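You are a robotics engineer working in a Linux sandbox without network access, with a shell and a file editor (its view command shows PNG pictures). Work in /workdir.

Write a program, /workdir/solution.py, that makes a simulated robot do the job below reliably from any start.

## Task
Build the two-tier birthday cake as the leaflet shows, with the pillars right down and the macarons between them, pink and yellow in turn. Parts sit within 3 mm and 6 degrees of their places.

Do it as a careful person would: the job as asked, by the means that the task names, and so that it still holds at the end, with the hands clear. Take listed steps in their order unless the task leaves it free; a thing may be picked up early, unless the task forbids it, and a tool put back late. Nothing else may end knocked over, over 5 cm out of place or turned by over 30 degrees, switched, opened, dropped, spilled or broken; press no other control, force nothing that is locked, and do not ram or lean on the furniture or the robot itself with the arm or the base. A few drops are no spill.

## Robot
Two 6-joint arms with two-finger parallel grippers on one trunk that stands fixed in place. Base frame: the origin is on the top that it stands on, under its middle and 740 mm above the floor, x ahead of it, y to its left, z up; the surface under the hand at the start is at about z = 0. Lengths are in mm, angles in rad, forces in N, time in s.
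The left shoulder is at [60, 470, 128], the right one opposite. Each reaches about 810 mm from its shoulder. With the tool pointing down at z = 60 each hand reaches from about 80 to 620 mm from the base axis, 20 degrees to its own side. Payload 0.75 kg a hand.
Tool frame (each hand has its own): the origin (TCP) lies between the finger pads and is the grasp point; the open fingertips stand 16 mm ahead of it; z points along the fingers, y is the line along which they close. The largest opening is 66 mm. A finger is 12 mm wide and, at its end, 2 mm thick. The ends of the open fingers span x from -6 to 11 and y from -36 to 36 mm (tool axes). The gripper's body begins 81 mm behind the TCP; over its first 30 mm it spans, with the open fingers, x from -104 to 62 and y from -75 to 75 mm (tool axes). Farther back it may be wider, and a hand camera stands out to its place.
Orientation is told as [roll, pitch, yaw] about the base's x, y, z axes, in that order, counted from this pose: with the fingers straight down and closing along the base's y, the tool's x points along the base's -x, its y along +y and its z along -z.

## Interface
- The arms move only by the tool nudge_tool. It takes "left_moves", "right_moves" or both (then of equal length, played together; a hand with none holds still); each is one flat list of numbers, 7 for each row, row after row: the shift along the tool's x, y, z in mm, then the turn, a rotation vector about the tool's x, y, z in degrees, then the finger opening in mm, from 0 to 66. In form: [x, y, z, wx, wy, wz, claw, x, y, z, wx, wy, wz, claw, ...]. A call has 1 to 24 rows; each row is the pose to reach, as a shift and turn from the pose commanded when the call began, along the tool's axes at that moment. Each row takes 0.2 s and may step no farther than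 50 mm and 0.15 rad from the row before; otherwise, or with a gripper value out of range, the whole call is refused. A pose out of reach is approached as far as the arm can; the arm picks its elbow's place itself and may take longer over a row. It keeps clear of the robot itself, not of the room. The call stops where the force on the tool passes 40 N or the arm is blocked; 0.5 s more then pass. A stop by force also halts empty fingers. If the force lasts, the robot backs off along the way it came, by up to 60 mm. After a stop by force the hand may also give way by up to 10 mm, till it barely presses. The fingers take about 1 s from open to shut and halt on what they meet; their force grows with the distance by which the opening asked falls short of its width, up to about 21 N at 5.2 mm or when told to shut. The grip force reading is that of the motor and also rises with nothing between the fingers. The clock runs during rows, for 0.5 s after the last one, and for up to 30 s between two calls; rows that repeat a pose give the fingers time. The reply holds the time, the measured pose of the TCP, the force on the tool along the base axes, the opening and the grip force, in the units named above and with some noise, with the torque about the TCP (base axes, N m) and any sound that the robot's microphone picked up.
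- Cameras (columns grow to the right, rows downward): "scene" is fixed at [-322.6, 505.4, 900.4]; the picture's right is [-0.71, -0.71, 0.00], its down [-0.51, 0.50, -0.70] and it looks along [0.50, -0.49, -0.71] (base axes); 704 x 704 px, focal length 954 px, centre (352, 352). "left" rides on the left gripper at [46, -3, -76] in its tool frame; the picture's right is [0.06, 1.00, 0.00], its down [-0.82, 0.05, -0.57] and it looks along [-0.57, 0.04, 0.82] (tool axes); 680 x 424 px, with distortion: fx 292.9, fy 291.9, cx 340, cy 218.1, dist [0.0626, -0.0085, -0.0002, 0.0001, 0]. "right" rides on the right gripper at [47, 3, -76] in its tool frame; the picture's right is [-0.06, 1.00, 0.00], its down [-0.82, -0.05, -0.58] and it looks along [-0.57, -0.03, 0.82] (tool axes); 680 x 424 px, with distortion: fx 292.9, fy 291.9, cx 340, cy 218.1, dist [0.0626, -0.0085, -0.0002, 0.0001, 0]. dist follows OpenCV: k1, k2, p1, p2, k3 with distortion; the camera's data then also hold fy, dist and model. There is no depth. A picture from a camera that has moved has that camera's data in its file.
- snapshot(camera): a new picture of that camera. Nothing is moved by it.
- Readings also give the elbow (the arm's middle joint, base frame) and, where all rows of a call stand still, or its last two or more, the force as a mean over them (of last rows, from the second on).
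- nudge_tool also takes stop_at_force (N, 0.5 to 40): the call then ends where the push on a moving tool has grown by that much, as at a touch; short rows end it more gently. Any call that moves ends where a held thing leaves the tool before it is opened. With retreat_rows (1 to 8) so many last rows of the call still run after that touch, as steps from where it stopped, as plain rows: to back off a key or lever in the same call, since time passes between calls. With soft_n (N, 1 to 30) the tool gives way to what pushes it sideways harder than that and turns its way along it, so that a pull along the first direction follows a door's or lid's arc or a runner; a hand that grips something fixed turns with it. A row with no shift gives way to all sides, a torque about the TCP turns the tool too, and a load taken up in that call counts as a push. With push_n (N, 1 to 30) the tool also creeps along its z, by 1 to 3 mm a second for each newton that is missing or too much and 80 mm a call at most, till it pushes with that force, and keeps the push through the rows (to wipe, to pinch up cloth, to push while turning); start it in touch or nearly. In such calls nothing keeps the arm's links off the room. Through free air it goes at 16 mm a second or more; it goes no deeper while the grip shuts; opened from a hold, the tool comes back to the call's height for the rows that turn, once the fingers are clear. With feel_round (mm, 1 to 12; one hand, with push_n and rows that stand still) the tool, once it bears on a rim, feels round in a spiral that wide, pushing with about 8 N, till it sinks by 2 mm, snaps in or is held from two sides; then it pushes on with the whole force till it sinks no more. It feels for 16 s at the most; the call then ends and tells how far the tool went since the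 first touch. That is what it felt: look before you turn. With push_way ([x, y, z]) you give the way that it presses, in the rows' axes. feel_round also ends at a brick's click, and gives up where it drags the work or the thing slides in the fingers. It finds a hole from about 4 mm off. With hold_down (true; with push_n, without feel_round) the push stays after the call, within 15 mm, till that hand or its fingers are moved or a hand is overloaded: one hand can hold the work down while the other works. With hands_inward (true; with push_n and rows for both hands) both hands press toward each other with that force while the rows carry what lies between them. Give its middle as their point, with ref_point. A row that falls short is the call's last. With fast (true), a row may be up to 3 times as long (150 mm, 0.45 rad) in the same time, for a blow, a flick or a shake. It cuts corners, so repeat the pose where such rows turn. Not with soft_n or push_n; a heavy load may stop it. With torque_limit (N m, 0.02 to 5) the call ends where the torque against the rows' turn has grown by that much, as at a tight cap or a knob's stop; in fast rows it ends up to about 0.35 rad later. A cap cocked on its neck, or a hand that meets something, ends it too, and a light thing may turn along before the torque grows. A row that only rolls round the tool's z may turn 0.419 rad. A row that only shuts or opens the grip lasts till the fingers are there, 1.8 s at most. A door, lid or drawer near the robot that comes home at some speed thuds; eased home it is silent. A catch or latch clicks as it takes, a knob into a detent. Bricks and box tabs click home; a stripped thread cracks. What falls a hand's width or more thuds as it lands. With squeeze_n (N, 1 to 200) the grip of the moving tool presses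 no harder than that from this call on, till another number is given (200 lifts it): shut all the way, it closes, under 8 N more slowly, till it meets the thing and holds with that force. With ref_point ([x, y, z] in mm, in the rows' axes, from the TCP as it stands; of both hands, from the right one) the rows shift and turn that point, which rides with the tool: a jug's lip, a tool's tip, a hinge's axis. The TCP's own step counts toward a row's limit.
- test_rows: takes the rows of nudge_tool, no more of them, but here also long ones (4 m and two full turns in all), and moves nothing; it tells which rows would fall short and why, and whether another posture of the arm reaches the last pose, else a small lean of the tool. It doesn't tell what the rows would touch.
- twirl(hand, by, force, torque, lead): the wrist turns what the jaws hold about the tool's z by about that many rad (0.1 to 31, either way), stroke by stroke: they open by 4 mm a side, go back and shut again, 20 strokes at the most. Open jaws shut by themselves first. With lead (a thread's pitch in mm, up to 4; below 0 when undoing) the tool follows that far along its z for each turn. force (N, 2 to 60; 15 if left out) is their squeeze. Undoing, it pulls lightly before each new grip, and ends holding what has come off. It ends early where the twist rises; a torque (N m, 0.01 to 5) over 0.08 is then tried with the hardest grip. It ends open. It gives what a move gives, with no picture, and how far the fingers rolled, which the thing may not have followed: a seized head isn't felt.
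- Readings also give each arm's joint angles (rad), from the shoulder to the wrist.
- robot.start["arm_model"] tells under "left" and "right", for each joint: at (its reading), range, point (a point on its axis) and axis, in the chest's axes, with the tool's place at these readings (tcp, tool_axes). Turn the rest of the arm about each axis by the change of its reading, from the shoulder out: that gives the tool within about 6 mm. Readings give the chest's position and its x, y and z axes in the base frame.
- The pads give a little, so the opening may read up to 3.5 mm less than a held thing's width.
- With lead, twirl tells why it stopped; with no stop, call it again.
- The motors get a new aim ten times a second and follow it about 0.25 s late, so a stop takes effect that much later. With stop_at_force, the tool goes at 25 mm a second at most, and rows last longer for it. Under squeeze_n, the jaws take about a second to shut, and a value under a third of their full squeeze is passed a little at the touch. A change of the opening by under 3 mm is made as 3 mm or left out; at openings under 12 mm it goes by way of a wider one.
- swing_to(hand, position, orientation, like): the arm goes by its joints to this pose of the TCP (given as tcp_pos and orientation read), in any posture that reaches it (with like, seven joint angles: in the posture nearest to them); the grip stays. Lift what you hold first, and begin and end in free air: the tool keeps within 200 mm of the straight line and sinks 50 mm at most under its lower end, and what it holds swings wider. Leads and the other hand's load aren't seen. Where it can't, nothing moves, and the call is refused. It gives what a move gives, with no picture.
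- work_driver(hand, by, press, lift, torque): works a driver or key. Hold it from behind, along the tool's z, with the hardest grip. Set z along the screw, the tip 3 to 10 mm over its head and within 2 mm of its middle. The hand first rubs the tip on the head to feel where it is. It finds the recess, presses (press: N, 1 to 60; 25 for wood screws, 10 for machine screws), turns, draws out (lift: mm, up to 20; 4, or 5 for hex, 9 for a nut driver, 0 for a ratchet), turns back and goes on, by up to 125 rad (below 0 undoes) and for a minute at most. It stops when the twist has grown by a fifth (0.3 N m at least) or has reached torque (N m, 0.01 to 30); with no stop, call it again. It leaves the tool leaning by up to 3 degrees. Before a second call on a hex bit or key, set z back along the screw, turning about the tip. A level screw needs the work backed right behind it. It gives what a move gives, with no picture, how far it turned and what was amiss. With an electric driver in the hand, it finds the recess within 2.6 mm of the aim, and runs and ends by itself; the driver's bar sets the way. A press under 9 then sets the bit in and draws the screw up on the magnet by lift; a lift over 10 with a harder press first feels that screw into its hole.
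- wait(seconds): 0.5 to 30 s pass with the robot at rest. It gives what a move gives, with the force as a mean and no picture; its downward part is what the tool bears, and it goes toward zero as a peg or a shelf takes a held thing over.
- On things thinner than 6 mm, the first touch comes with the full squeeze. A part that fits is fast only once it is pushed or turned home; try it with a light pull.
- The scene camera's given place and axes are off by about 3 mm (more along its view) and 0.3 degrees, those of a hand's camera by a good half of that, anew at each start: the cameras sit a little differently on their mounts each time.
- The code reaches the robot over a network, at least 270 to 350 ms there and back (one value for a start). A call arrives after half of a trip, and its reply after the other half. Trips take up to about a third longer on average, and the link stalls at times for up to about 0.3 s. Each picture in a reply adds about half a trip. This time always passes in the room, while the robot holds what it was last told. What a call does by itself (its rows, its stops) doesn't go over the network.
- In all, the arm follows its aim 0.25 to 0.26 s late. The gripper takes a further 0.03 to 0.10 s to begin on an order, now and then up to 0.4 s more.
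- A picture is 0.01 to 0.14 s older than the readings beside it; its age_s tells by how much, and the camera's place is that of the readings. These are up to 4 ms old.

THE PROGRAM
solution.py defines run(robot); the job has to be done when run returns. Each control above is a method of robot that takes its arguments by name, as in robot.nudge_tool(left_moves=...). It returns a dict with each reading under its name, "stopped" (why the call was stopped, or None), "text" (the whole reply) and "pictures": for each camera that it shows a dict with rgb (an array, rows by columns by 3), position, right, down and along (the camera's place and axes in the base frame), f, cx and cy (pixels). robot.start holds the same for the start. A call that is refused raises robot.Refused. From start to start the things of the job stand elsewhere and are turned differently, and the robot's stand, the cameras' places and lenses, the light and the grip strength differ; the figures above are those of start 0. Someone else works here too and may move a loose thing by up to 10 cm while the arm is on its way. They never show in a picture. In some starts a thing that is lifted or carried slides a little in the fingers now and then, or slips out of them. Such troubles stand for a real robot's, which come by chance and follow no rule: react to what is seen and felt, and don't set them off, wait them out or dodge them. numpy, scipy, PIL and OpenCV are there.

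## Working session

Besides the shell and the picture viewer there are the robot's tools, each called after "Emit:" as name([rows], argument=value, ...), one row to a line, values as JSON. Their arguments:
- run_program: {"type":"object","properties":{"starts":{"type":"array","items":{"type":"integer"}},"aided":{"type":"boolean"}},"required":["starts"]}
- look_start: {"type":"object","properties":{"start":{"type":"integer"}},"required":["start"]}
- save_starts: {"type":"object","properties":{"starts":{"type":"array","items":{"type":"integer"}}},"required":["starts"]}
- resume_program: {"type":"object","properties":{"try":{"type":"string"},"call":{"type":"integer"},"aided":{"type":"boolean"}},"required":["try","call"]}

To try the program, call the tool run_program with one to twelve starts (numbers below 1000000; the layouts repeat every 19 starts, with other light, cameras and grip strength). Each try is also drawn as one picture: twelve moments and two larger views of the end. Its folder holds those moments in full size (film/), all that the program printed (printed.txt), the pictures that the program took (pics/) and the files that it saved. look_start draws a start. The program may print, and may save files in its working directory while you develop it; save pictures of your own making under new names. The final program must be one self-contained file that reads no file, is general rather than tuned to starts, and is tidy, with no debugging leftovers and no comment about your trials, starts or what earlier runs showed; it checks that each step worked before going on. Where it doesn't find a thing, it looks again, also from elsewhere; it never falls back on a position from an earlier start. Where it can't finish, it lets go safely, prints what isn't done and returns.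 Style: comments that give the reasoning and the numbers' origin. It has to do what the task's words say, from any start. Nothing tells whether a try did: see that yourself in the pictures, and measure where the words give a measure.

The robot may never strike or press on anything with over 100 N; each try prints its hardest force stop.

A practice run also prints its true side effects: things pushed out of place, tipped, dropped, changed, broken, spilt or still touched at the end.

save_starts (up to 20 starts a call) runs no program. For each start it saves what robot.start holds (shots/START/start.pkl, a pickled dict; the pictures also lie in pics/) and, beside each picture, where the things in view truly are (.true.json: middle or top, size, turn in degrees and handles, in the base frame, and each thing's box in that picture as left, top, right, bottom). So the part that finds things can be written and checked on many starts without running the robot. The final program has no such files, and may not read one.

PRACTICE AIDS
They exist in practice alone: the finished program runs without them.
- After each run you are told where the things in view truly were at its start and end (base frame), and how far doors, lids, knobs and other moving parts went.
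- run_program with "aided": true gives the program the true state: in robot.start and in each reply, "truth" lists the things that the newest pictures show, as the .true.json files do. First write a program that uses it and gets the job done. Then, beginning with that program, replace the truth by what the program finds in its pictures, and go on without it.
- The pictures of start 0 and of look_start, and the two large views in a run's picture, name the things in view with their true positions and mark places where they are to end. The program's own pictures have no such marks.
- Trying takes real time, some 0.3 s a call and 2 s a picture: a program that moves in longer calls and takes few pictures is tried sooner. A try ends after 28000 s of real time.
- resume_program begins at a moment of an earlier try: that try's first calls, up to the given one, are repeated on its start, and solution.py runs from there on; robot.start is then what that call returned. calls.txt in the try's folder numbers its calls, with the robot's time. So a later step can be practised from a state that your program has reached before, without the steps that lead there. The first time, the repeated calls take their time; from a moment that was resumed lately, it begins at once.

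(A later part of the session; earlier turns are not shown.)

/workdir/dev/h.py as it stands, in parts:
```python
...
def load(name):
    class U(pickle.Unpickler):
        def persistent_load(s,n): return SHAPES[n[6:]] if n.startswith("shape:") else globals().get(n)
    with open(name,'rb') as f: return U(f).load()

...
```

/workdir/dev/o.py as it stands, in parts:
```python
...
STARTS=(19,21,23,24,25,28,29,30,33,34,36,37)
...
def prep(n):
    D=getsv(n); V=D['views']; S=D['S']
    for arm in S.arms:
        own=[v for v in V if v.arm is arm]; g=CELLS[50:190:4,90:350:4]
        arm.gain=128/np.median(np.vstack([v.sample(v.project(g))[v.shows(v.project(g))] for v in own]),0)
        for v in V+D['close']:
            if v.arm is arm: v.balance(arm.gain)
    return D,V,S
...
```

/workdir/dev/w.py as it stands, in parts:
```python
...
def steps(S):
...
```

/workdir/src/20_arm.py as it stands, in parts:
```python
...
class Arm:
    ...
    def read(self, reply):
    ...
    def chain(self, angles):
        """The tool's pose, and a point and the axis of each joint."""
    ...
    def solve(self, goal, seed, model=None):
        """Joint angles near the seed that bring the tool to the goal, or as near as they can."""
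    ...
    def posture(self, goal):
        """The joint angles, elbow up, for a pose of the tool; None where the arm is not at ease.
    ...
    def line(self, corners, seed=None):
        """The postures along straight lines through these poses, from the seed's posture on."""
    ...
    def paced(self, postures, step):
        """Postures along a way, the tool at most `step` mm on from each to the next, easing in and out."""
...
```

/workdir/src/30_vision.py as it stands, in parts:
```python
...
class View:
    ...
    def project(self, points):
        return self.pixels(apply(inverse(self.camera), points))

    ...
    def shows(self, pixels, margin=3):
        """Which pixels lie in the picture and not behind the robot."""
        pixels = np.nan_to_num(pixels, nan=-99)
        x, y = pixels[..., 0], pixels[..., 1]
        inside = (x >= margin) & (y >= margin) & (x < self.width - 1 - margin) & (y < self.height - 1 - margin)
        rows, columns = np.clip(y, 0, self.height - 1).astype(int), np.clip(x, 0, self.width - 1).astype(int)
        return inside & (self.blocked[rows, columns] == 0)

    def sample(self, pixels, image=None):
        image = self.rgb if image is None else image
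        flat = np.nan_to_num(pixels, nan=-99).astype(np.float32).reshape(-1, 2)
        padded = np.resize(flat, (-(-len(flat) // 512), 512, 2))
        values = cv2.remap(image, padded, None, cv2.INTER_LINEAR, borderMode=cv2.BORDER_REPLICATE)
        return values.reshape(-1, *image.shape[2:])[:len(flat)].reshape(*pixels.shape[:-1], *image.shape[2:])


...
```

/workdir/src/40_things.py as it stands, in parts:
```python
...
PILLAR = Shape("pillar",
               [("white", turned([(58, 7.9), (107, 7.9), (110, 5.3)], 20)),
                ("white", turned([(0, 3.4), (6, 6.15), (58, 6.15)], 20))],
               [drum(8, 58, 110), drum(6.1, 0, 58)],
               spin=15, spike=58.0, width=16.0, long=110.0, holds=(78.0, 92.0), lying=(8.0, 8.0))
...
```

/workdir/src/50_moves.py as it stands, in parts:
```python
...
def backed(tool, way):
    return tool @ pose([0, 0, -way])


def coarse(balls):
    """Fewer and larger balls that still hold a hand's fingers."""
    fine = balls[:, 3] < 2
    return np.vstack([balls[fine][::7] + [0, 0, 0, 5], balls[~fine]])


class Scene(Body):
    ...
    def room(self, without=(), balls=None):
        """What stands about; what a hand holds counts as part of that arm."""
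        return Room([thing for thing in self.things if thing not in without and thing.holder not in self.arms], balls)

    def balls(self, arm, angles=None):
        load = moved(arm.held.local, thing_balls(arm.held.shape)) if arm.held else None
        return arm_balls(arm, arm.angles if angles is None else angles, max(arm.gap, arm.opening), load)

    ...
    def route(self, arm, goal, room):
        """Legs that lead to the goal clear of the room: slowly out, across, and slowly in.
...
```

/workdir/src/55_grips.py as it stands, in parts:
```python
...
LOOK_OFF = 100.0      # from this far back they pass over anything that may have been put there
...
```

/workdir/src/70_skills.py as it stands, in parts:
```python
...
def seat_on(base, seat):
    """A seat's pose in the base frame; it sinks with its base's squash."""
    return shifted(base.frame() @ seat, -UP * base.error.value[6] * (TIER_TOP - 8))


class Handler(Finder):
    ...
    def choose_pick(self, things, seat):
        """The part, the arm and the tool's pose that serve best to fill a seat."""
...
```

View /workdir/v/a.jpg

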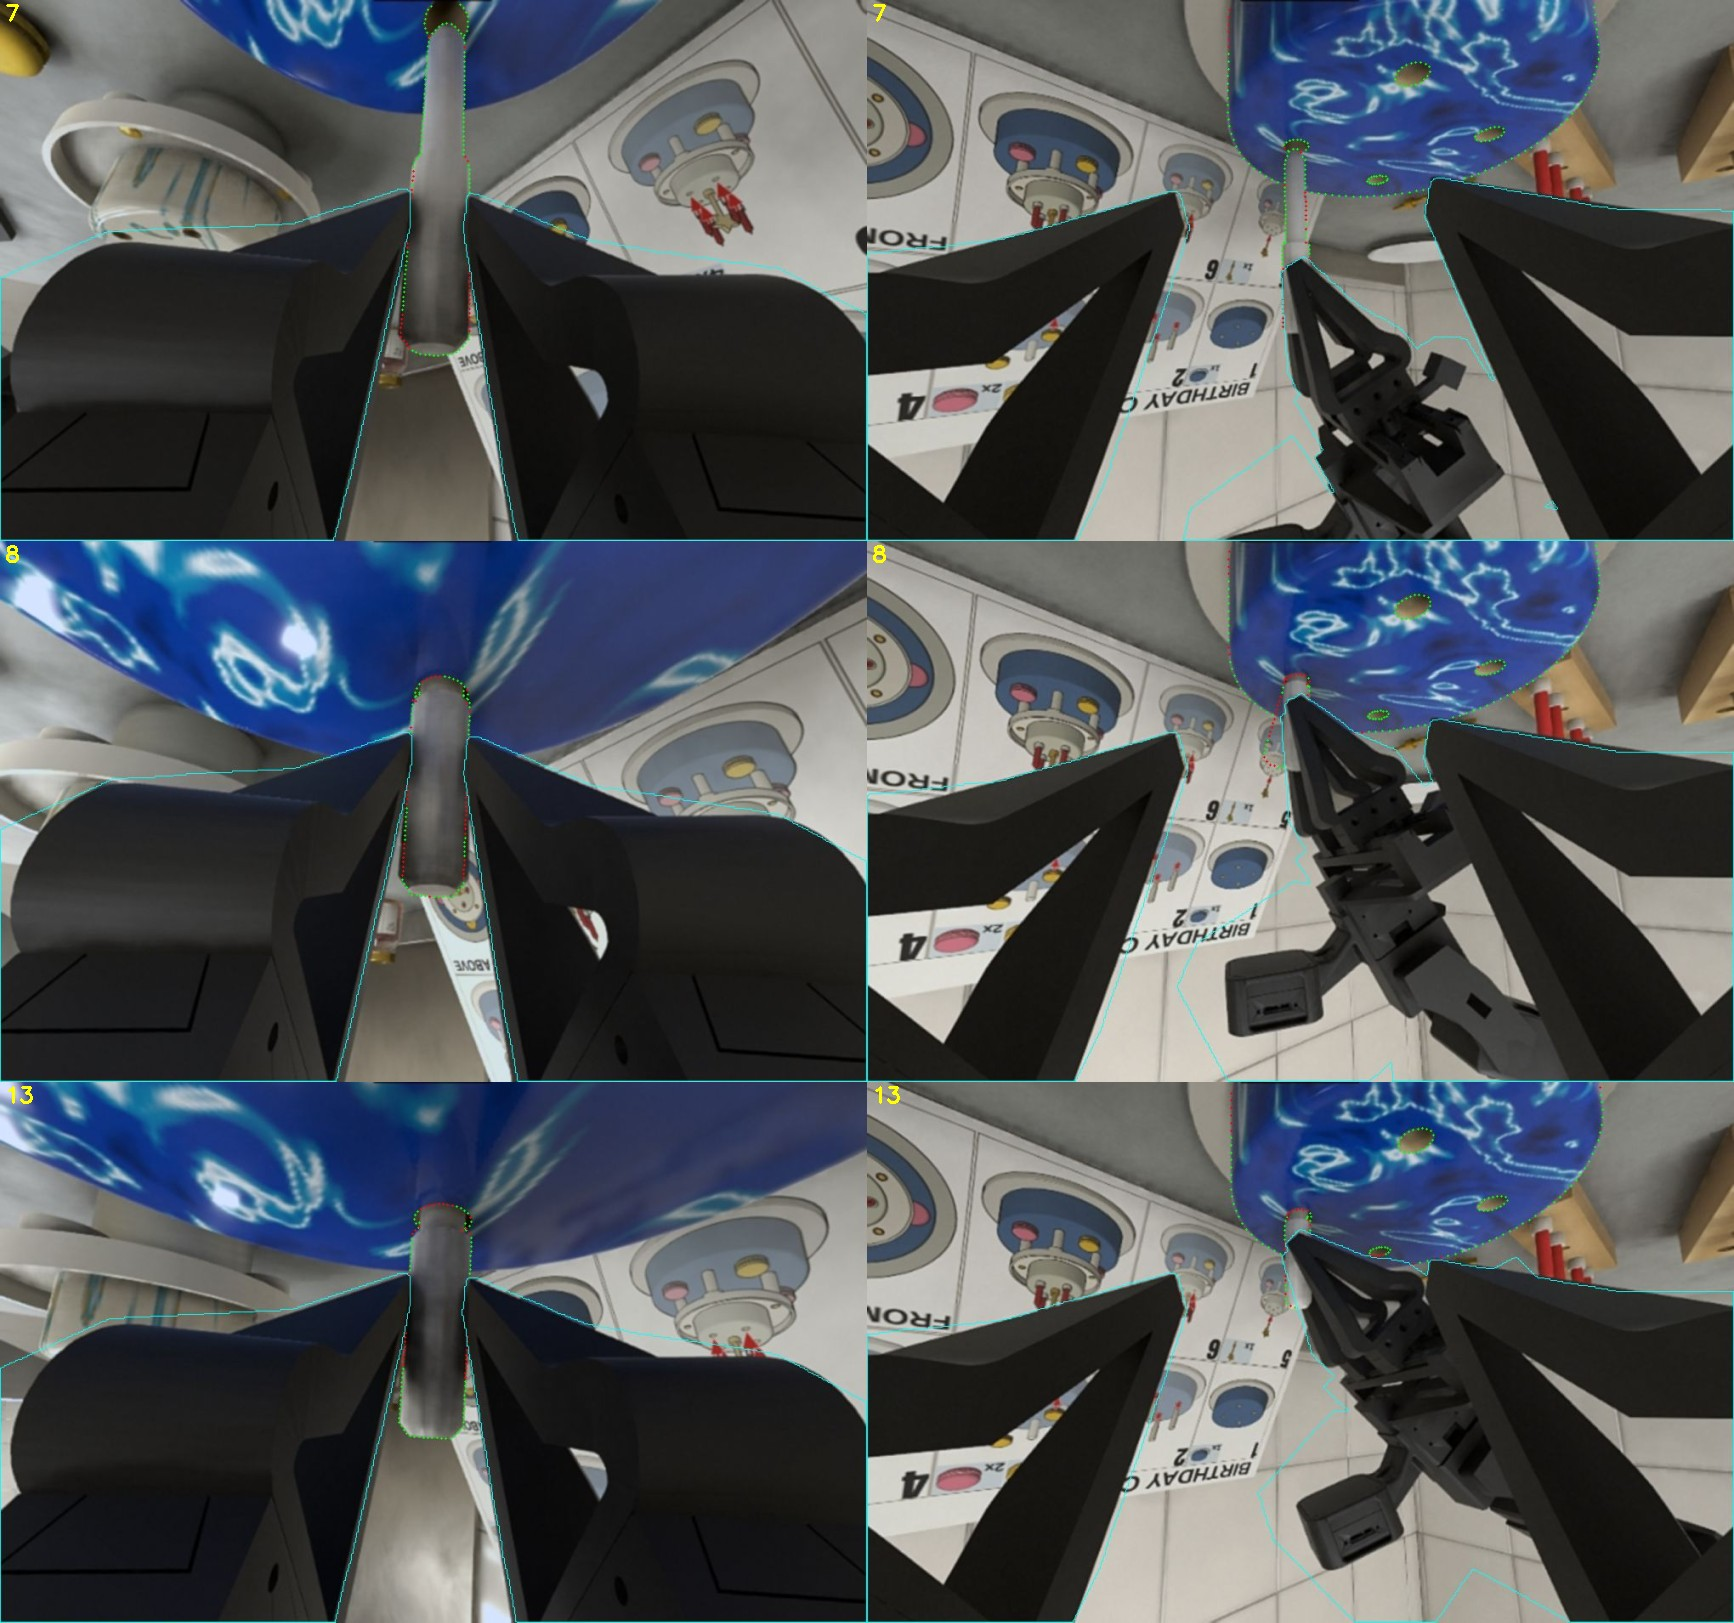

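```bash
cd /workdir; for s in 0 4 5; do echo "--- $s"; grep -B4 "SETBACK" runs/031_start$s/dbg.txt | sed 's/np.float64//g' | grep -v "^--\|slip" | head -16 | cut -c1-200; done; echo; grep -B6 -A3 "STOPPED" runs/031_start14/dbg.txt | head -40 | cut -c1-200; grep -B3 -A3 "no way" runs/031_start2/dbg.txt | head -12 | cut -c1-200
```

```text
--- 0
   NO HELPER
      fit079 pillar 0.63 large cake 0.00 pillar 1.00 pillar 0.96 pillar 0.78
!!! SETBACK the large cake is not where it was call 343 t 606.6
=== STEP 1 call 367 t 655.3 real 932 cpu 93
   NO HELPER
      fit080 pillar 0.48 large cake 0.00 pillar 0.00 pillar 0.97 pillar 0.67
!!! SETBACK the large cake is not where it was call 369 t 675.3
=== STEP 1 call 393 t 724.5 real 1018 cpu 109
   NO HELPER
      fit081 pillar 0.57 large cake 0.00 pillar 0.00 pillar 0.53 pillar 0.68
!!! SETBACK the large cake is not where it was call 395 t 742.3
      fit085 pillar 0.90
      fit086 pillar 0.74 large cake 0.00 pillar 0.89 pillar 0.75
!!! SETBACK the large cake is not where it was call 440 t 847.8
      fit090 pillar 0.67
      fit091 pillar 0.72 large cake 0.00 pillar 0.87 pillar 0.82
--- 4
   NO HELPER
      fit073 yellow macaron 0.92 large cake 0.00 pillar 0.09 pillar 0.00 pillar 0.00 pillar 0.97
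!!! SETBACK the large cake is not where it was call 315 t 551.0
=== STEP 5 call 339 t 598.7 real 812 cpu 91
   NO HELPER
      fit074 yellow macaron 0.97 large cake 0.00 pillar 0.97 pillar 0.00 pillar 0.00 pillar 0.95
!!! SETBACK the large cake is not where it was call 341 t 611.8
   NO HELPER
      fit112 pink macaron 0.85 large cake 0.00 pillar 0.00 pillar 0.00 pillar 0.95 pillar 0.90
!!! SETBACK the large cake is not where it was call 497 t 856.6
=== STEP 4 call 521 t 904.6 real 1150 cpu 122
   NO HELPER
      fit113 pink macaron 0.88 large cake 0.00 pillar 0.00 pillar 0.00 pillar 0.99 pillar 0.95
!!! SETBACK the large cake is not where it was call 523 t 919.9
=== STEP 4 call 547 t 967.9 real 1222 cpu 128
   NO HELPER
--- 5
   NO HELPER
      fit063 pink macaron 0.77 large cake 0.00 pillar 0.00 pillar 0.00 pillar 0.80 pillar 0.91
!!! SETBACK the large cake is not where it was call 295 t 531.7
=== STEP 4 call 319 t 581.3 real 781 cpu 75
   NO HELPER
      fit064 pink macaron 0.72 large cake 0.00 pillar 0.00 pillar 0.00 pillar 0.65 pillar 0.95
!!! SETBACK the large cake is not where it was call 321 t 589.6
=== STEP 4 call 345 t 639.6 real 850 cpu 82
   NO HELPER
      fit065 pink macaron 0.81 large cake 0.00 pillar 0.00 pillar 0.00 pillar 0.65 pillar 0.95
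!!! SETBACK the large cake is not where it was call 347 t 649.3
   NO HELPER
      fit080 yellow macaron 0.82 large cake 0.00 pillar 0.46 pillar 0.00 pillar 0.30 pillar 0.00
!!! SETBACK the large cake is not where it was call 426 t 802.4
=== STEP 5 call 450 t 850.9 real 1051 cpu 100
   NO HELPER

      test yellow macaron [ 223.67 -236.93   -0.  ] -0 [0.89]
      test pink macaron [ 145.43 -296.56   -0.  ] -0 [0.82]
      test yellow macaron [  67.45 -283.54   -0.  ] 0 [0.91]
=== STEP 0 call 51 t 119.0 real 192 cpu 51
   choice 9.1
PICK pillar left [-0.  0. 78.] lean 30 call 51 119.0
   STOPPED stopped in row 6 (left hand): the arm was blocked (upper arm on something outside); the commanded pose is now the measured one 52
!!! SETBACK the left arm was held up on its way call 54 t 152.0
      test large cake [203.72 -32.99  -0.01] -4 [0.79]
      test leaflet [385.94  31.66   0.  ] -7 [0.77]
--
      test yellow macaron [ 223.22 -236.49   -0.  ] 0 [0.85]
      test pink macaron [ 144.5 -296.1   -0. ] -0 [0.79]
      test yellow macaron [  67.1  -283.26   -0.  ] -0 [0.87]
=== STEP 0 call 80 t 202.5 real 251 cpu 56
   choice 9.1
PICK pillar left [ 0.  0. 78.] lean 30 call 80 202.5
   STOPPED stopped in row 6 (left hand): the arm was blocked (upper arm on something outside); the commanded pose is now the measured one 81
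!!! SETBACK the left arm was held up on its way call 83 t 210.3
      test large cake [203.59 -32.56  -0.01] -4 [0.8]
      test leaflet [385.74  31.43   0.  ] -7 [0.59]
--
      test yellow macaron [ 223.45 -236.26   -0.  ] 0 [0.86]
      test pink macaron [ 144.78 -295.7    -0.  ] -0 [0.85]
      test yellow macaron [  67.29 -283.18   -0.  ] 0 [0.91]
=== STEP 0 call 108 t 257.8 real 300 cpu 62
   choice 9.1
PICK pillar left [ 0. -0. 78.] lean 30 call 108 257.8
   STOPPED stopped in row 6 (left hand): the arm was blocked (upper arm on something outside); the commanded pose is now the measured one 109
!!! SETBACK the left arm was held up on its way call 111 t 267.1
      test large cake [203.27 -32.73  -0.01] -4 [0.8]
      test leaflet [386.06  32.45   0.  ] -7 [0.73]
--
      test yellow macaron [ 223.35 -236.76   -0.  ] -0 [0.82]
      test pink macaron [ 144.98 -295.84   -0.  ] -0 [0.8]
      test yellow macaron [  67.04 -282.77   -0.  ] 0 [0.93]
=== STEP 0 call 136 t 314.1 real 356 cpu 67
   choice 9.1
PICK pillar left [ 0. -0. 78.] lean 30 call 136 314.1
   STOPPED stopped in row 6 (left hand): the arm was blocked (upper arm on something outside); the commanded pose is now the measured one 137
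      fit210 pillar 0.71 large cake 0.38 pillar 0.62
      slip [-0.02 -0.38  0.08] [-0.02  0.38 -0.02] gap 14.4 tries 0 0
!!! SETBACK the large cake is not where it was call 1042 t 1735.7
!!! SETBACK it found no way there; nothing moved call 1042 t 1735.7
!!! SETBACK it found no way there; nothing moved call 1042 t 1735.7
!!! SETBACK it found no way there; nothing moved call 1042 t 1735.7
!!! SETBACK it found no way there; nothing moved call 1042 t 1735.7
!!! SETBACK it found no way there; nothing moved call 1042 t 1735.7
!!! SETBACK it found no way there; nothing moved call 1042 t 1735.7
!!! SETBACK it found no way there; nothing moved call 1042 t 1735.7
!!! SETBACK it found no way there; nothing moved call 1042 t 1735.7
!!! SETBACK it found no way there; nothing moved call 1042 t 1735.7
```

```bash
cd /workdir; ls runs/031_start5/film runs/031_start5 | head -30 | tr '\n' ' '; sed 's/np.float64//g' runs/031_start5/dbg.txt | grep -v "^      test\|^   cand\|slip\|   fit" | awk '/STEP 4/{f=1} f' | head -60 | cut -c1-170
```

```text
runs/031_start5: calls.txt dbg.txt film film.png fit001.jpg fit002.jpg fit003.jpg fit004.jpg fit005.jpg fit006.jpg fit007.jpg fit008.jpg fit009.jpg fit010.jpg fit011.jpg fit012.jpg fit013.jpg fit014.jpg fit015.jpg fit016.jpg fit017.jpg fit018.jpg fit019.jpg fit020.jpg fit021.jpg fit022.jpg fit023.jpg fit024.jpg fit025.jpg === STEP 4 call 278 t 494.1 real 675 cpu 69
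   choice 8.5
PICK pink macaron right [-0.34  1.27 14.28] lean 30 call 278 494.1
   around [-0.65  0.21  0.86] TRUE [119.0, -168.0, 11.0] tilt 0 yaw -81.0 est-true [-4.5  1.  -0.5]
   NO HELPER
!!! SETBACK the large cake is not where it was call 295 t 531.7
=== STEP 4 call 319 t 581.3 real 781 cpu 75
   NO HELPER
!!! SETBACK the large cake is not where it was call 321 t 589.6
=== STEP 4 call 345 t 639.6 real 850 cpu 82
   NO HELPER
!!! SETBACK the large cake is not where it was call 347 t 649.3
=== STEP 4 call 377 t 718.4 real 911 cpu 89
   choice 7.4
PICK pink macaron right [-0.34  1.27 14.28] lean 30 call 377 718.4
   around [-1.08  0.29  0.02] TRUE [481.0, -437.0, 11.0] tilt 0 yaw 155.0 est-true [-3.8 -3.7  0.3]
   miss [5.32 6.83 2.7 ] agree 0.93 0.81 TRUE [218.0, 85.0, 88.0] tilt 0 yaw 140.0 est-true [-4.  -0.5 -0.7]
   miss [0.99 3.3  0.69] agree 0.86 0.79 TRUE [223.0, 83.0, 84.0] tilt 3 yaw 140.0 est-true [-3.7 -0.9 -0.2]
   miss [0.79 4.67 0.3 ] agree 0.89 0.81 TRUE [223.0, 83.0, 86.0] tilt 3 yaw 140.0 est-true [-4.2 -0.5 -0.8]
   lowered -0.5 [ 0.36 -2.35  2.93] [-2.5 -4.8 -1.4]
   miss [2.54 2.11 0.8 ] agree 0.88 0.78 TRUE [223.0, 80.0, 83.0] tilt 3 yaw 140.0 est-true [-3.7 -0.8 -0.4]
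   miss [1.31 0.   0.21] agree 0.90 0.76 TRUE [223.0, 83.0, 80.0] tilt 2 yaw 141.0 est-true [-3.6 -0.6  0.5]
   seated pink macaron [ 1.44 71.33 70.28] [-0.67  0.92 -0.  ] squash -0.000 agree 1.00 0.83 TRUE [223.0, 83.0, 81.0] tilt 0 yaw 141.0 est-true [-2.5 -2.1 -0.2]
=== STEP 5 call 412 t 773.0 real 968 cpu 93
   choice 6.8
PICK yellow macaron right [ 0.12 -0.45 13.74] lean 15 call 412 773.0
   around [0.09 0.39 0.42] TRUE [289.0, -360.0, 11.0] tilt 0 yaw -66.0 est-true [-5.1 -2.4 -0.5]
   NO HELPER
!!! SETBACK the large cake is not where it was call 426 t 802.4
=== STEP 5 call 450 t 850.9 real 1051 cpu 100
   NO HELPER
!!! SETBACK the large cake is not where it was call 452 t 859.7
   LOST yellow macaron 0.3508771929824561
=== STEP 5 call 476 t 908.4 real 1120 cpu 107
   NO HELPER
!!! SETBACK the large cake is not where it was call 478 t 918.6
=== STEP 0 call 507 t 981.9 real 1187 cpu 115
   choice 9.0
PICK pillar right [-0. -0. 78.] lean 30 call 507 981.9
   around [ 0.4  -0.67 -0.83] TRUE [263.0, -28.0, 67.0] tilt 0 yaw -44.0 est-true [-5.1 -1.5  0.3]
   miss [ 1.53 70.5   0.65] agree 0.78 0.96 TRUE [265.0, -27.0, 135.0] tilt 0 yaw -44.0 est-true [-4.1 -1.4  2.5]
   miss [ 0.12 62.57  0.28] agree 0.78 0.93 TRUE [263.0, -27.0, 128.0] tilt 0 yaw -44.0 est-true [-3.6 -1.6  1.6]
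   lowered 53.0 [-0.16 -0.51 -1.8 ] [-0.9 -0.9 -0.1]
   lowered 36.0 [-0.73  0.31 -0.16] [-0.4 -1.1  0.2]
   lowered 19.0 [-0.26 -0.17 -0.98] [-0.4  0.1  0.4]
   lowered -0.5 [-0.43  0.3   1.79] [ 0.3 -0.2  1.2]
   miss [0.69 0.14 3.33] agree 0.57 0.53 TRUE [262.0, -28.0, 66.0] tilt 0 yaw -44.0 est-true [-3.4 -1.   1.1]
   seated pillar [ 40.94 -40.03  13.58] [ 0.07 -0.39  0.  ] squash -0.000 agree 0.92 0.94 TRUE [263.0, -28.0, 67.0] tilt 0 yaw -44.0 est-true [-3.9 -1.3  1.6]
=== STEP 4 call 535 t 1027.0 real 1236 cpu 118
   choice 9.5
PICK pink macaron left [ 0.    0.47 13.74] lean 15 call 535 1027.0
   around [-0.26  0.16  0.31] TRUE [223.0, 83.0, 81.0] tilt 0 yaw 141.0 est-true [-2.3  0.5 -0.4]
   NO HELPER
   miss [ 1.51 14.33  0.51] agree 0.93 0.55 TRUE [221.0, 82.0, 94.0] tilt 1 yaw 142.0 est-true [-2.5  1.4  0.8]
   miss [0.83 4.84 0.43] agree 0.93 0.59 TRUE [223.0, 82.0, 84.0] tilt 0 yaw 141.0 est-true [-3.4  0.5  1.3]
   lowered -0.5 [ 0.1   0.27 -0.38] [-1.6  2.4  5.3]
   miss [ 0.38 -0.24  0.42] agree 0.96 0.44 TRUE [223.0, 82.0, 79.0] tilt 0 yaw 142.0 est-true [-2.6  1.2  1.2]
   seated pink macaron [-0.22 72.89 72.14] [-0.88 -0.19 -0.  ] squash -0.000 agree 1.00 0.61 TRUE [223.0, 83.0, 81.0] tilt 0 yaw 142.0 est-true [-2.7  0.7  1.6]
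=== STEP 0 call 559 t 1063.0 real 1271 cpu 120
   choice 9.0
```

View /workdir/runs/031_start5/film.png

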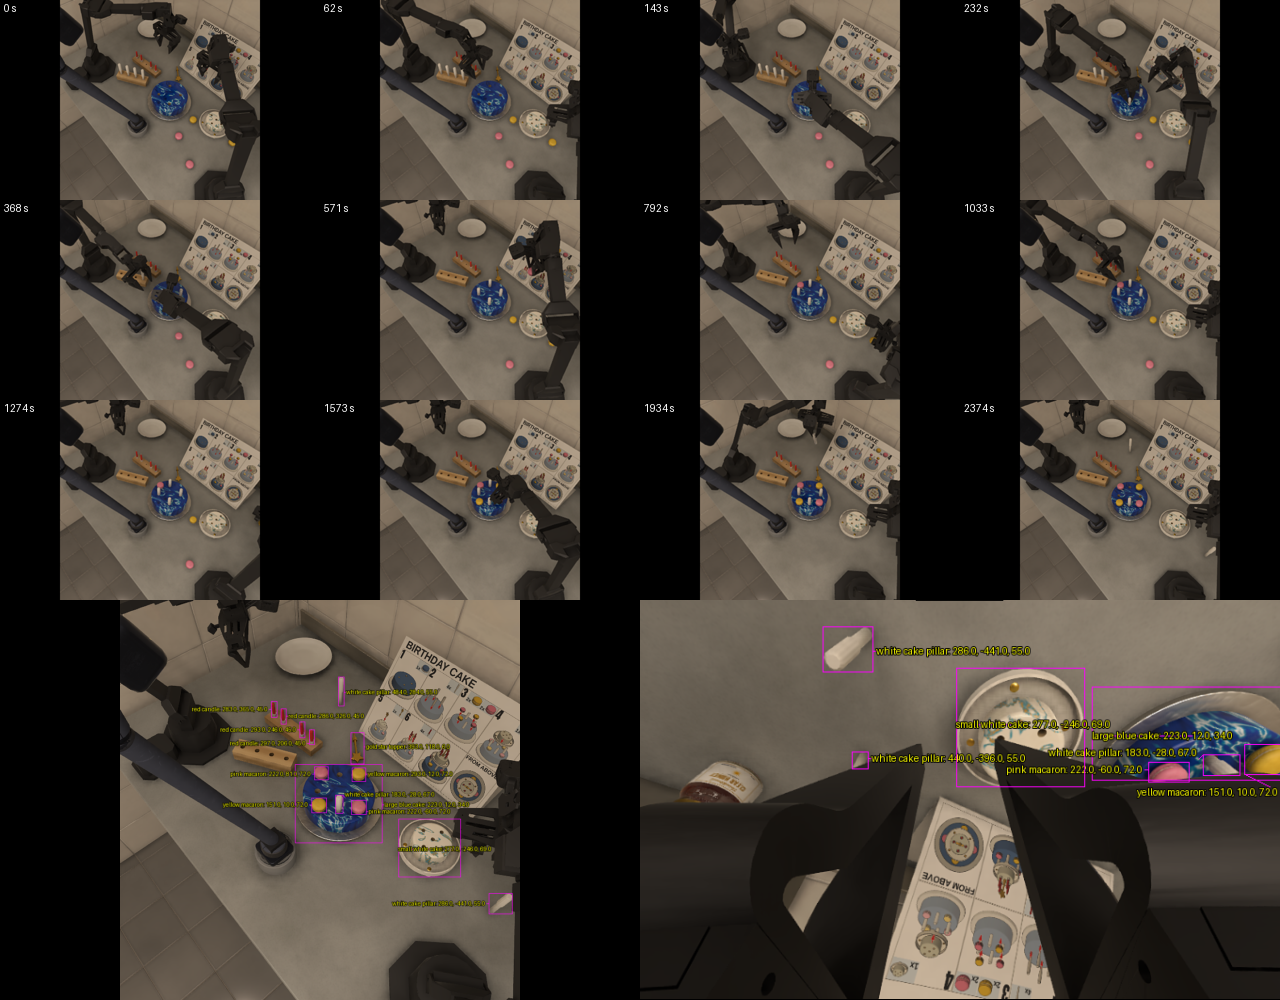

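```bash
cd /workdir; grep -h "seated" runs/031_*/dbg.txt | sed 's/np.float64//g' | awk '{$1=$1};1' | cut -c1-170 | head -50; sed -n 50,58p runs/031_start14/calls.txt | cut -c1-200; cat runs/031_*/dbg.txt | grep STOPPED | sed 's/[0-9]*$//; s/row [0-9]*/row/' | sort | uniq -c
```

```text
seated pillar [ 40.32 -40.36 13.46] [-0.91 0.31 -0. ] squash -0.000 agree 0.83 0.91 TRUE [304.0, -79.0, 67.0] tilt 1 yaw -75.0 est-true [ 4.6 -4.5 1.4]
seated pillar [-39.1 -40.34 12.62] [-0.23 -0.6 -0. ] squash -0.000 agree 0.98 0.90 TRUE [225.0, -82.0, 67.0] tilt 0 yaw -74.0 est-true [ 1.9 -1.7 0.6]
seated pillar [40.79 39.86 13.16] [-0.08 -1.1 0. ] squash -0.000 agree 0.91 0.89 TRUE [302.0, 0.0, 67.0] tilt 1 yaw -60.0 est-true [ 2.7 -3.2 1.1]
seated pillar [-40.01 39.16 12.96] [-0.24 -0.63 -0. ] squash 0.000 agree 0.99 0.80 TRUE [222.0, -3.0, 67.0] tilt 0 yaw -32.0 est-true [ 3.3 -1. 1. ]
seated pink macaron [ 1.81 70.17 76.22] [ 0.23 0.98 -0. ] squash -0.000 agree 0.99 0.61 TRUE [260.0, 29.0, 81.0] tilt 0 yaw 77.0 est-true [ 1.7 -2.4 5.7]
seated pillar [41.31 42.06 13.86] [ 2.21 -1.41 0. ] squash -0.000 agree 0.80 0.72 TRUE [301.0, 0.0, 67.0] tilt 2 yaw -78.0 est-true [ 1.8 -2. 1.8]
seated pillar [ 39.24 -39.53 13.37] [0.02 0.28 0. ] squash -0.000 agree 0.93 0.89 TRUE [337.0, 18.0, 67.0] tilt 0 yaw -96.0 est-true [1.7 4.5 1.4]
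seated pillar [-40.41 -39.94 12.32] [ 0.12 -0.41 0. ] squash 0.000 agree 0.92 0.96 TRUE [258.0, 21.0, 67.0] tilt 0 yaw -123.0 est-true [1.2 3.9 0.3]
seated pillar [ 39.63 -40.95 13.34] [-0.35 -0.51 -0. ] squash 0.000 agree 0.86 0.89 TRUE [337.0, 17.0, 67.0] tilt 0 yaw -94.0 est-true [2.4 4.5 1.3]
seated pillar [40.88 40.08 13.64] [-0.11 -0.31 0. ] squash -0.000 agree 0.90 0.89 TRUE [328.0, 108.0, 67.0] tilt 0 yaw -120.0 est-true [2.1 5.3 1.6]
seated pillar [-39.46 -40.5 12.5 ] [ 0.08 -0.32 0. ] squash 0.000 agree 0.92 0.94 TRUE [253.0, 25.0, 67.0] tilt 0 yaw -118.0 est-true [2.2 3.9 0.5]
seated pillar [ 43.42 -37.69 15.89] [-0.18 -1.45 0. ] squash -0.000 agree 0.71 0.87 TRUE [333.0, 31.0, 65.0] tilt 0 yaw -114.0 est-true [2.8 6. 5.9]
seated pillar [ 41.6 -36.76 16.98] [ 0.22 -0.26 0. ] squash -0.000 agree 0.84 0.87 TRUE [334.0, 31.0, 65.0] tilt 0 yaw 18.0 est-true [0.5 6.6 7. ]
seated pillar [ 40.04 -40.24 13.36] [-0.54 0.04 0. ] squash 0.000 agree 0.86 0.69 TRUE [333.0, 31.0, 65.0] tilt 0 yaw -29.0 est-true [3. 4.7 3.3]
seated pillar [-38.93 -40.32 13.13] [-0.38 -0.3 0. ] squash -0.000 agree 0.92 0.88 TRUE [254.0, 26.0, 65.0] tilt 1 yaw -74.0 est-true [2.1 5. 3.1]
seated pillar [ 41.82 -36.75 16.59] [ 0.26 -1.08 0. ] squash -0.000 agree 0.88 0.89 TRUE [334.0, 30.0, 65.0] tilt 1 yaw -60.0 est-true [-0.2 7. 6.6]
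seated pillar [-35.88 -42.14 15.31] [ 0.58 -1. -0. ] squash -0.000 agree 0.90 0.86 TRUE [255.0, 25.0, 65.0] tilt 0 yaw -67.0 est-true [3.4 3.8 5.3]
seated pillar [-35.8 -42.53 14.85] [ 0.28 -0.84 0. ] squash -0.000 agree 0.91 0.97 TRUE [255.0, 25.0, 65.0] tilt 0 yaw -136.0 est-true [3.6 3.4 4.8]
seated pillar [ 40.55 -39.18 12.58] [ 0.29 -0.32 -0. ] squash 0.000 agree 0.91 0.95 TRUE [239.0, -80.0, 67.0] tilt 1 yaw -64.0 est-true [2.6 5.1 0.6]
seated pillar [ 40.98 -39.23 13. ] [ 0.53 -0.7 0. ] squash 0.000 agree 0.86 0.97 TRUE [339.0, 2.0, 67.0] tilt 1 yaw -47.0 est-true [8.8 1.1 1. ]
seated pillar [40.48 42. 17.1 ] [-0.11 -0.28 -0. ] squash -0.000 agree 0.95 0.90 TRUE [359.0, 77.0, 66.0] tilt 0 yaw -16.0 est-true [8.7 3.7 6.1]
seated pillar [ 38.09 -40.56 16.35] [ 0.36 -1.13 0. ] squash -0.000 agree 0.82 0.87 TRUE [339.0, -1.0, 66.0] tilt 2 yaw -165.0 est-true [7.3 1.4 5.3]
seated pillar [ 41.95 -38.74 13.51] [-0.06 -1.19 0. ] squash 0.000 agree 0.91 0.96 TRUE [340.0, -2.0, 66.0] tilt 1 yaw 115.0 est-true [9.7 1.4 2.5]
seated pillar [40.19 40.07 18.3 ] [-0.38 0.13 -0. ] squash -0.000 agree 0.90 0.88 TRUE [361.0, 74.0, 66.0] tilt 0 yaw -91.0 est-true [7.9 2.9 7.3]
seated pillar [ 39.92 -39.63 12.8 ] [ 0.57 0.22 -0. ] squash -0.000 agree 0.74 0.74 TRUE [339.0, -2.0, 66.0] tilt 0 yaw -92.0 est-true [9.3 0.5 1.8]
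seated pillar [ 40.69 -40.58 13.15] [-0.45 -0.61 0. ] squash 0.000 agree 0.88 0.98 TRUE [340.0, -1.0, 66.0] tilt 0 yaw -4.0 est-true [9.3 0.8 2.1]
seated pillar [41.74 44.14 16.04] [ 1.38 -0.9 0. ] squash -0.000 agree 0.94 0.87 TRUE [361.0, 75.0, 66.0] tilt 2 yaw -3.0 est-true [8.7 3.3 5. ]
seated pillar [ 39.72 -39.86 13.88] [0.5 0.09 0. ] squash 0.000 agree 1.00 0.91 TRUE [331.0, -135.0, 67.0] tilt 1 yaw 137.0 est-true [-1.4 -2.5 1.9]
seated pillar [-39.17 -40.65 13.11] [-0.02 -0.35 -0. ] squash 0.000 agree 0.91 0.81 TRUE [252.0, -130.0, 67.0] tilt 0 yaw -81.0 est-true [ 0.3 -1.7 1.1]
seated pillar [ 40.27 -39.45 14.18] [ 0.6 -0. 0. ] squash -0.000 agree 0.93 0.84 TRUE [331.0, -135.0, 67.0] tilt 0 yaw 140.0 est-true [-0.7 -2.9 2.2]
seated pillar [-40.36 -39.77 14.16] [ 0.52 -0.3 0. ] squash -0.000 agree 0.97 0.83 TRUE [252.0, -130.0, 67.0] tilt 0 yaw -85.0 est-true [-1.9 -2.9 2.1]
seated pillar [ 39.69 -39.13 14.29] [ 0.37 -0.05 0. ] squash 0.000 agree 0.94 0.85 TRUE [331.0, -135.0, 67.0] tilt 0 yaw 141.0 est-true [-1.5 -2.4 2.3]
seated pillar [-39.78 -39.87 13.74] [ 0.26 -0.26 0. ] squash -0.000 agree 0.97 0.74 TRUE [252.0, -130.0, 67.0] tilt 0 yaw -91.0 est-true [-1.8 -2.6 1.7]
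seated pillar [ 40.06 -39.89 14.96] [ 0.08 -0.01 0. ] squash -0.000 agree 0.97 0.83 TRUE [331.0, -135.0, 67.0] tilt 0 yaw 141.0 est-true [-0.8 -2.9 2.9]
seated pillar [-39.41 -37.95 14.93] [ 1.93 -0.04 0. ] squash -0.000 agree 0.90 0.84 TRUE [253.0, -129.0, 67.0] tilt 0 yaw -92.0 est-true [-1. -2.6 2.9]
seated pillar [ 39.6 -38.71 15.38] [ 0.92 -0.07 0. ] squash -0.000 agree 0.93 0.83 TRUE [331.0, -135.0, 67.0] tilt 0 yaw 142.0 est-true [-1.6 -2.2 3.4]
seated pillar [ 40.5 -39.45 15.62] [-0.11 -0.31 -0. ] squash -0.000 agree 0.97 0.83 TRUE [331.0, -135.0, 67.0] tilt 0 yaw 143.0 est-true [-1. -2.1 3.6]
seated pillar [-40.15 -39.69 15.64] [0.28 0.09 0. ] squash -0.000 agree 0.80 0.85 TRUE [252.0, -128.0, 67.0] tilt 1 yaw -19.0 est-true [-0.3 -3.2 3.6]
seated pillar [-39.87 -40.58 14.9 ] [-0.62 -0.77 -0. ] squash 0.000 agree 0.99 0.81 TRUE [252.0, -128.0, 67.0] tilt 1 yaw 52.0 est-true [-0.8 -2.9 2.9]
seated pillar [ 38.81 -39.3 14.14] [ 0.87 0.14 -0. ] squash -0.000 agree 0.94 0.90 TRUE [274.0, 0.0, 67.0] tilt 0 yaw 163.0 est-true [0. 2.7 2.1]
seated pillar [ 40.74 -39.21 13.09] [ 0.47 -0.27 0. ] squash 0.000 agree 0.83 0.63 TRUE [275.0, 1.0, 65.0] tilt 0 yaw -57.0 est-true [1.1 2.8 3.1]
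seated pillar [-42.63 -39.85 13.8 ] [ 0.64 -0.2 0. ] squash -0.000 agree 0.85 0.82 TRUE [203.0, 37.0, 65.0] tilt 0 yaw -103.0 est-true [-0.4 3.7 3.8]
seated pillar [-39.92 -40.3 18.36] [ 0.06 -0.81 0. ] squash -0.000 agree 0.85 0.94 TRUE [205.0, 34.0, 65.0] tilt 0 yaw -98.0 est-true [-0.6 1.3 8.3]
seated pillar [ 40.88 -39.5 13.44] [-0.45 0.46 -0. ] squash 0.000 agree 0.89 0.70 TRUE [276.0, -3.0, 65.0] tilt 1 yaw 4.0 est-true [3.7 0.8 3.4]
seated pillar [ 42.97 -35.89 13.2 ] [ 3.25 -1.75 0. ] squash -0.000 agree 0.61 0.84 TRUE [404.0, -37.0, 67.0] tilt 0 yaw -51.0 est-true [-1.1 -1.5 1.1]
seated pillar [-40.55 -39.34 12.64] [0.97 0.63 0. ] squash 0.000 agree 0.93 0.78 TRUE [325.0, -30.0, 67.0] tilt 1 yaw -51.0 est-true [-1. -1.2 0.6]
seated pillar [39.47 39.86 13.4 ] [ 0.08 -0.33 -0. ] squash 0.000 agree 0.93 0.95 TRUE [411.0, 41.0, 67.0] tilt 0 yaw -38.0 est-true [-0.7 -2.1 1.4]
seated pillar [ 39.97 -39.71 12.86] [-0.16 0.46 -0. ] squash 0.000 agree 0.87 0.93 TRUE [404.0, -37.0, 67.0] tilt 0 yaw -51.0 est-true [-2.5 -4.6 0.8]
seated pillar [-40.71 -40.21 12.83] [-0.43 -0.1 -0. ] squash 0.000 agree 0.95 0.90 TRUE [324.0, -30.0, 67.0] tilt 0 yaw -52.0 est-true [-2.2 -3.1 0.8]
seated pillar [-39.94 40.47 13.18] [-0.08 -0.55 -0. ] squash 0.000 agree 0.96 0.81 TRUE [333.0, 49.0, 67.0] tilt 0 yaw -37.0 est-true [-0.5 -1.4 1.2]
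50 119.0 s nudge_tool
51 119.3 s snapshot
52 149.8 s nudge_tool
53 150.9 s swing_to
54 152.0 s swing_to
55 153.0 s swing_to
56 154.0 s swing_to
57 155.9 s nudge_tool
58 158.8 s nudge_tool
     14    STOPPED stopped in row (left hand): the arm was blocked (upper arm on something outside); the commanded pose is now the measured one 
```

View /workdir/runs/031_start14/film.png

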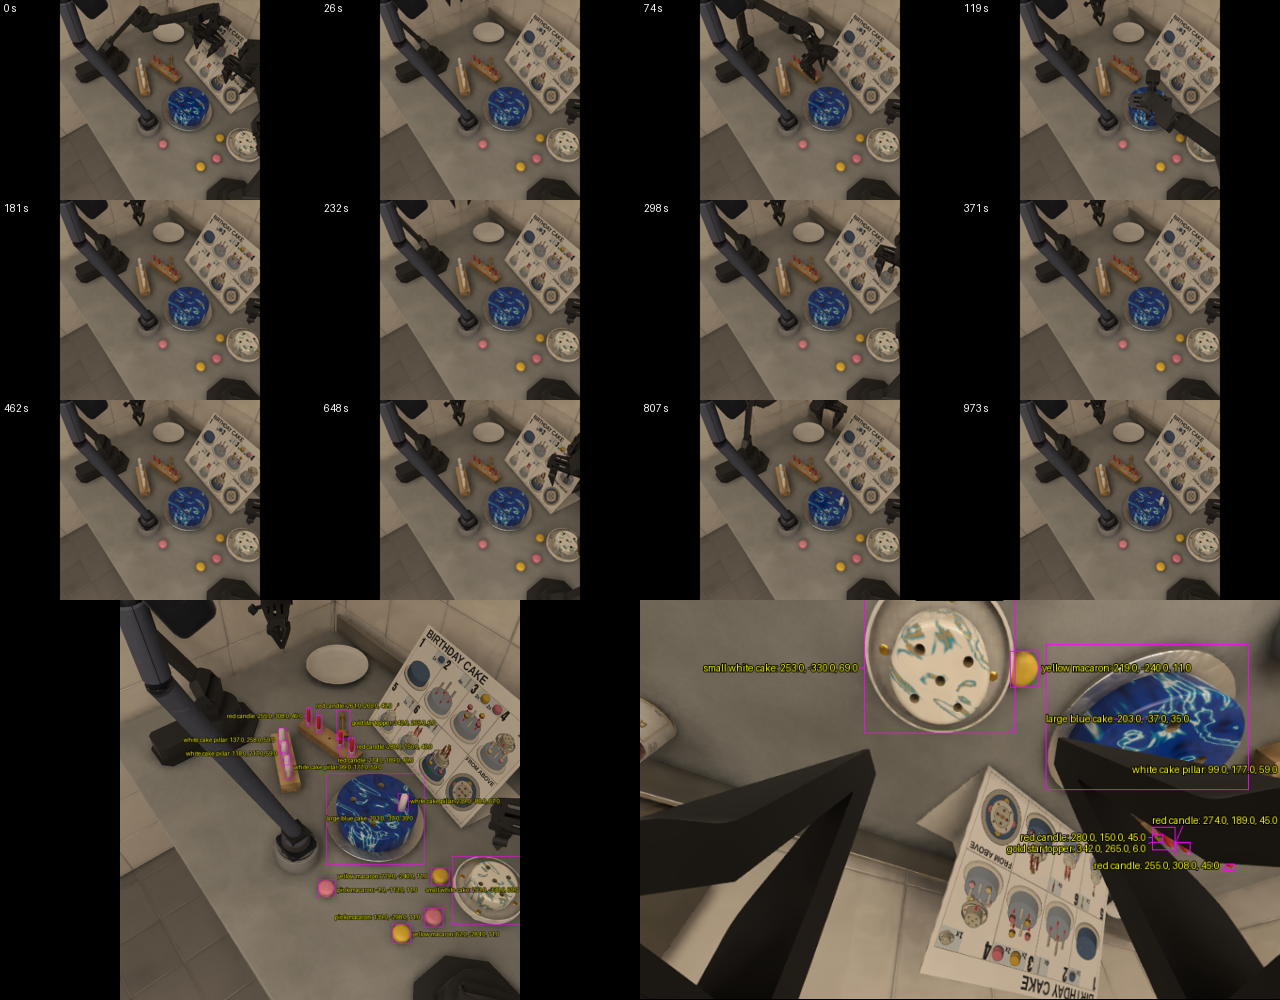

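```bash
cd /workdir; cat dev/o.py | head -40; cat dev/sub.py; ls shots | tr '\n' ' '; cat > dev/w1.py <<'E'
exec(open('/workdir/dev/o.py').read())
S=load('/workdir/runs/031_start14/st051.pkl')
step=S.steps[0]
parts=[t for t in S.things if t.shape is PILLAR]
thing,arm,tool=S.choose_pick(parts,seat_on(step.base,step.seat))
print(thing.place,arm.side,arm.angles)
goal=arm.solve(backed(tool,LOOK_OFF),arm.posture(backed(tool,LOOK_OFF)))
legs=S.route(arm,goal,S.room(balls=coarse(S.balls(S.right))))
for q in np.vstack([arm.paced(*l) for l in legs]):
    T,P,_=arm.chain(q); print(q,P[2],T[:3,3])
print(arm.points,arm.zero,arm.limits)
E
python3 dev/w1.py
```

```text
exec(open('/workdir/dev/dv.py').read()); fit=_fit
exec(open('/workdir/dev/w.py').read())
STARTS=(19,21,23,24,25,28,29,30,33,34,36,37)
dbg=print
def quiet():
    global dbg; dbg=lambda *a:None
def getsv(n):
    D=load(f'/workdir/runs/030_start{n}/sv.pkl')
    for v in D['views']+D['close']: v.balance(1.0)
    return D
def prep(n):
    D=getsv(n); V=D['views']; S=D['S']
    for arm in S.arms:
        own=[v for v in V if v.arm is arm]; g=CELLS[50:190:4,90:350:4]
        arm.gain=128/np.median(np.vstack([v.sample(v.project(g))[v.shows(v.project(g))] for v in own]),0)
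        for v in V+D['close']:
            if v.arm is arm: v.balance(arm.gain)
    return D,V,S
def fingers(v):
    arm=v.arm; b=v.blocked.copy(); v.blocked[:]=0
    ends = Shape("fingers", [("black", finger_corners(FINGER, v.gap, side)) for side in (-1, 1)], [])
    f = Thing(ends, arm.tool, arm).doubt([0.3, 0.05, 0.3, 0, 0, 0], arm.tool[:3, :3])
    a=agreement(_fit([v], [f], (10, 6, 3, 2), [arm.calibration]), f); v.blocked=b; return a
def sub(p,a,b,n=1):
    p='/workdir/'+p; s=open(p).read(); assert s.count(a)>=1,(p,a); open(p,'w').write(s.replace(a,b) if n==0 else s.replace(a,b,n))
def cut(p,a,b,new):
    """replace from the start of a up to (not including) b; b=None means to the end"""
    p='/workdir/'+p; s=open(p).read(); i=s.index(a); j=len(s) if b is None else s.index(b,i); open(p,'w').write(s[:i]+new+s[j:])
0 1 10 11 12 13 14 15 16 17 18 2 3 4 5 6 7 8 9    choice 9.1
[151.51 301.83   4.  ] left [ 0.66 -0.61  1.91 -0.01  1.69  0.07]
[ 0.76 -0.64  1.96 -0.05  1.67  0.16] [-35.65 561.69 403.6 ] [203.71 346.18 282.15]
[ 0.96 -0.71  2.06 -0.12  1.62  0.34] [-25.45 592.64 394.8 ] [181.04 338.84 264.34]
[ 1.16 -0.77  2.16 -0.19  1.57  0.52] [ -6.19 622.07 384.95] [160.86 334.71 246.45]
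[ 1.36 -0.83  2.26 -0.27  1.53  0.7 ] [ 21.72 647.5  374.1 ] [143.27 332.4  228.53]
[ 1.56 -0.89  2.35 -0.34  1.48  0.88] [ 57.18 666.59 362.28] [127.84 330.68 210.6 ]
[ 1.75 -0.96  2.45 -0.41  1.43  1.06] [ 98.52 677.31 349.56] [113.78 328.69 192.65]
[ 1.87 -0.99  2.51 -0.45  1.41  1.16] [125.27 679.06 341.5 ] [105.57 327.17 181.86]
[ 1.92 -1.01  2.54 -0.47  1.39  1.21] [136.68 678.68 338.06] [102.12 326.45 177.36]
[[ 60.  470.1  79.9]
 [ 60.  470.1 127.9]
 [190.  282.6 331.6]
 [297.3 127.9 399.2]
 [350.9  50.6 433.1]
 [349.5  52.6 328.4]] [0.96 0.65 0.58 0.   1.94 0.96] [[-3.05  3.05]
 [-1.82  1.22]
 [ 0.03  3.11]
 [-3.05  3.05]
 [-1.83  2.2 ]
 [-3.05  3.05]]
```

```bash
cd /workdir; cat > dev/w2.py <<'E'
exec(open('/workdir/dev/o.py').read())
C=np.stack(np.meshgrid(np.arange(950,-300,-5.),np.arange(950,-951,-5.),[0.0],indexing='ij'),-1)[:,:,0]
ims=[]
for n in STARTS:
    D,V,S=prep(n); st=[]
    for v in V:
        px=v.project(C); ok=v.shows(px); c=v.sample(px); c[~ok]=np.nan; st.append(c)
    im=np.nan_to_num(np.nanmedian(st,0)).clip(0,255).astype(np.uint8)[...,::-1].copy()
    for y in (-700,-600,600,700): cv2.line(im,(int((950-y)/5),0),(int((950-y)/5),249),(0,255,0),1)
    for x in (0,600,700): cv2.line(im,(0,int((950-x)/5)),(380,int((950-x)/5)),(0,255,255),1)
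    cv2.putText(im,str(n%19),(5,20),0,.7,(0,0,255),2); ims.append(im)
cv2.imwrite('v/a.jpg',np.vstack([np.hstack(ims[k:k+4]) for k in (0,4,8)]),[1,90])
E
python3 dev/w2.py 2>&1 | grep -v Warn | tail -3
```

```text
  im=np.nan_to_num(np.nanmedian(st,0)).clip(0,255).astype(np.uint8)[...,::-1].copy()
```

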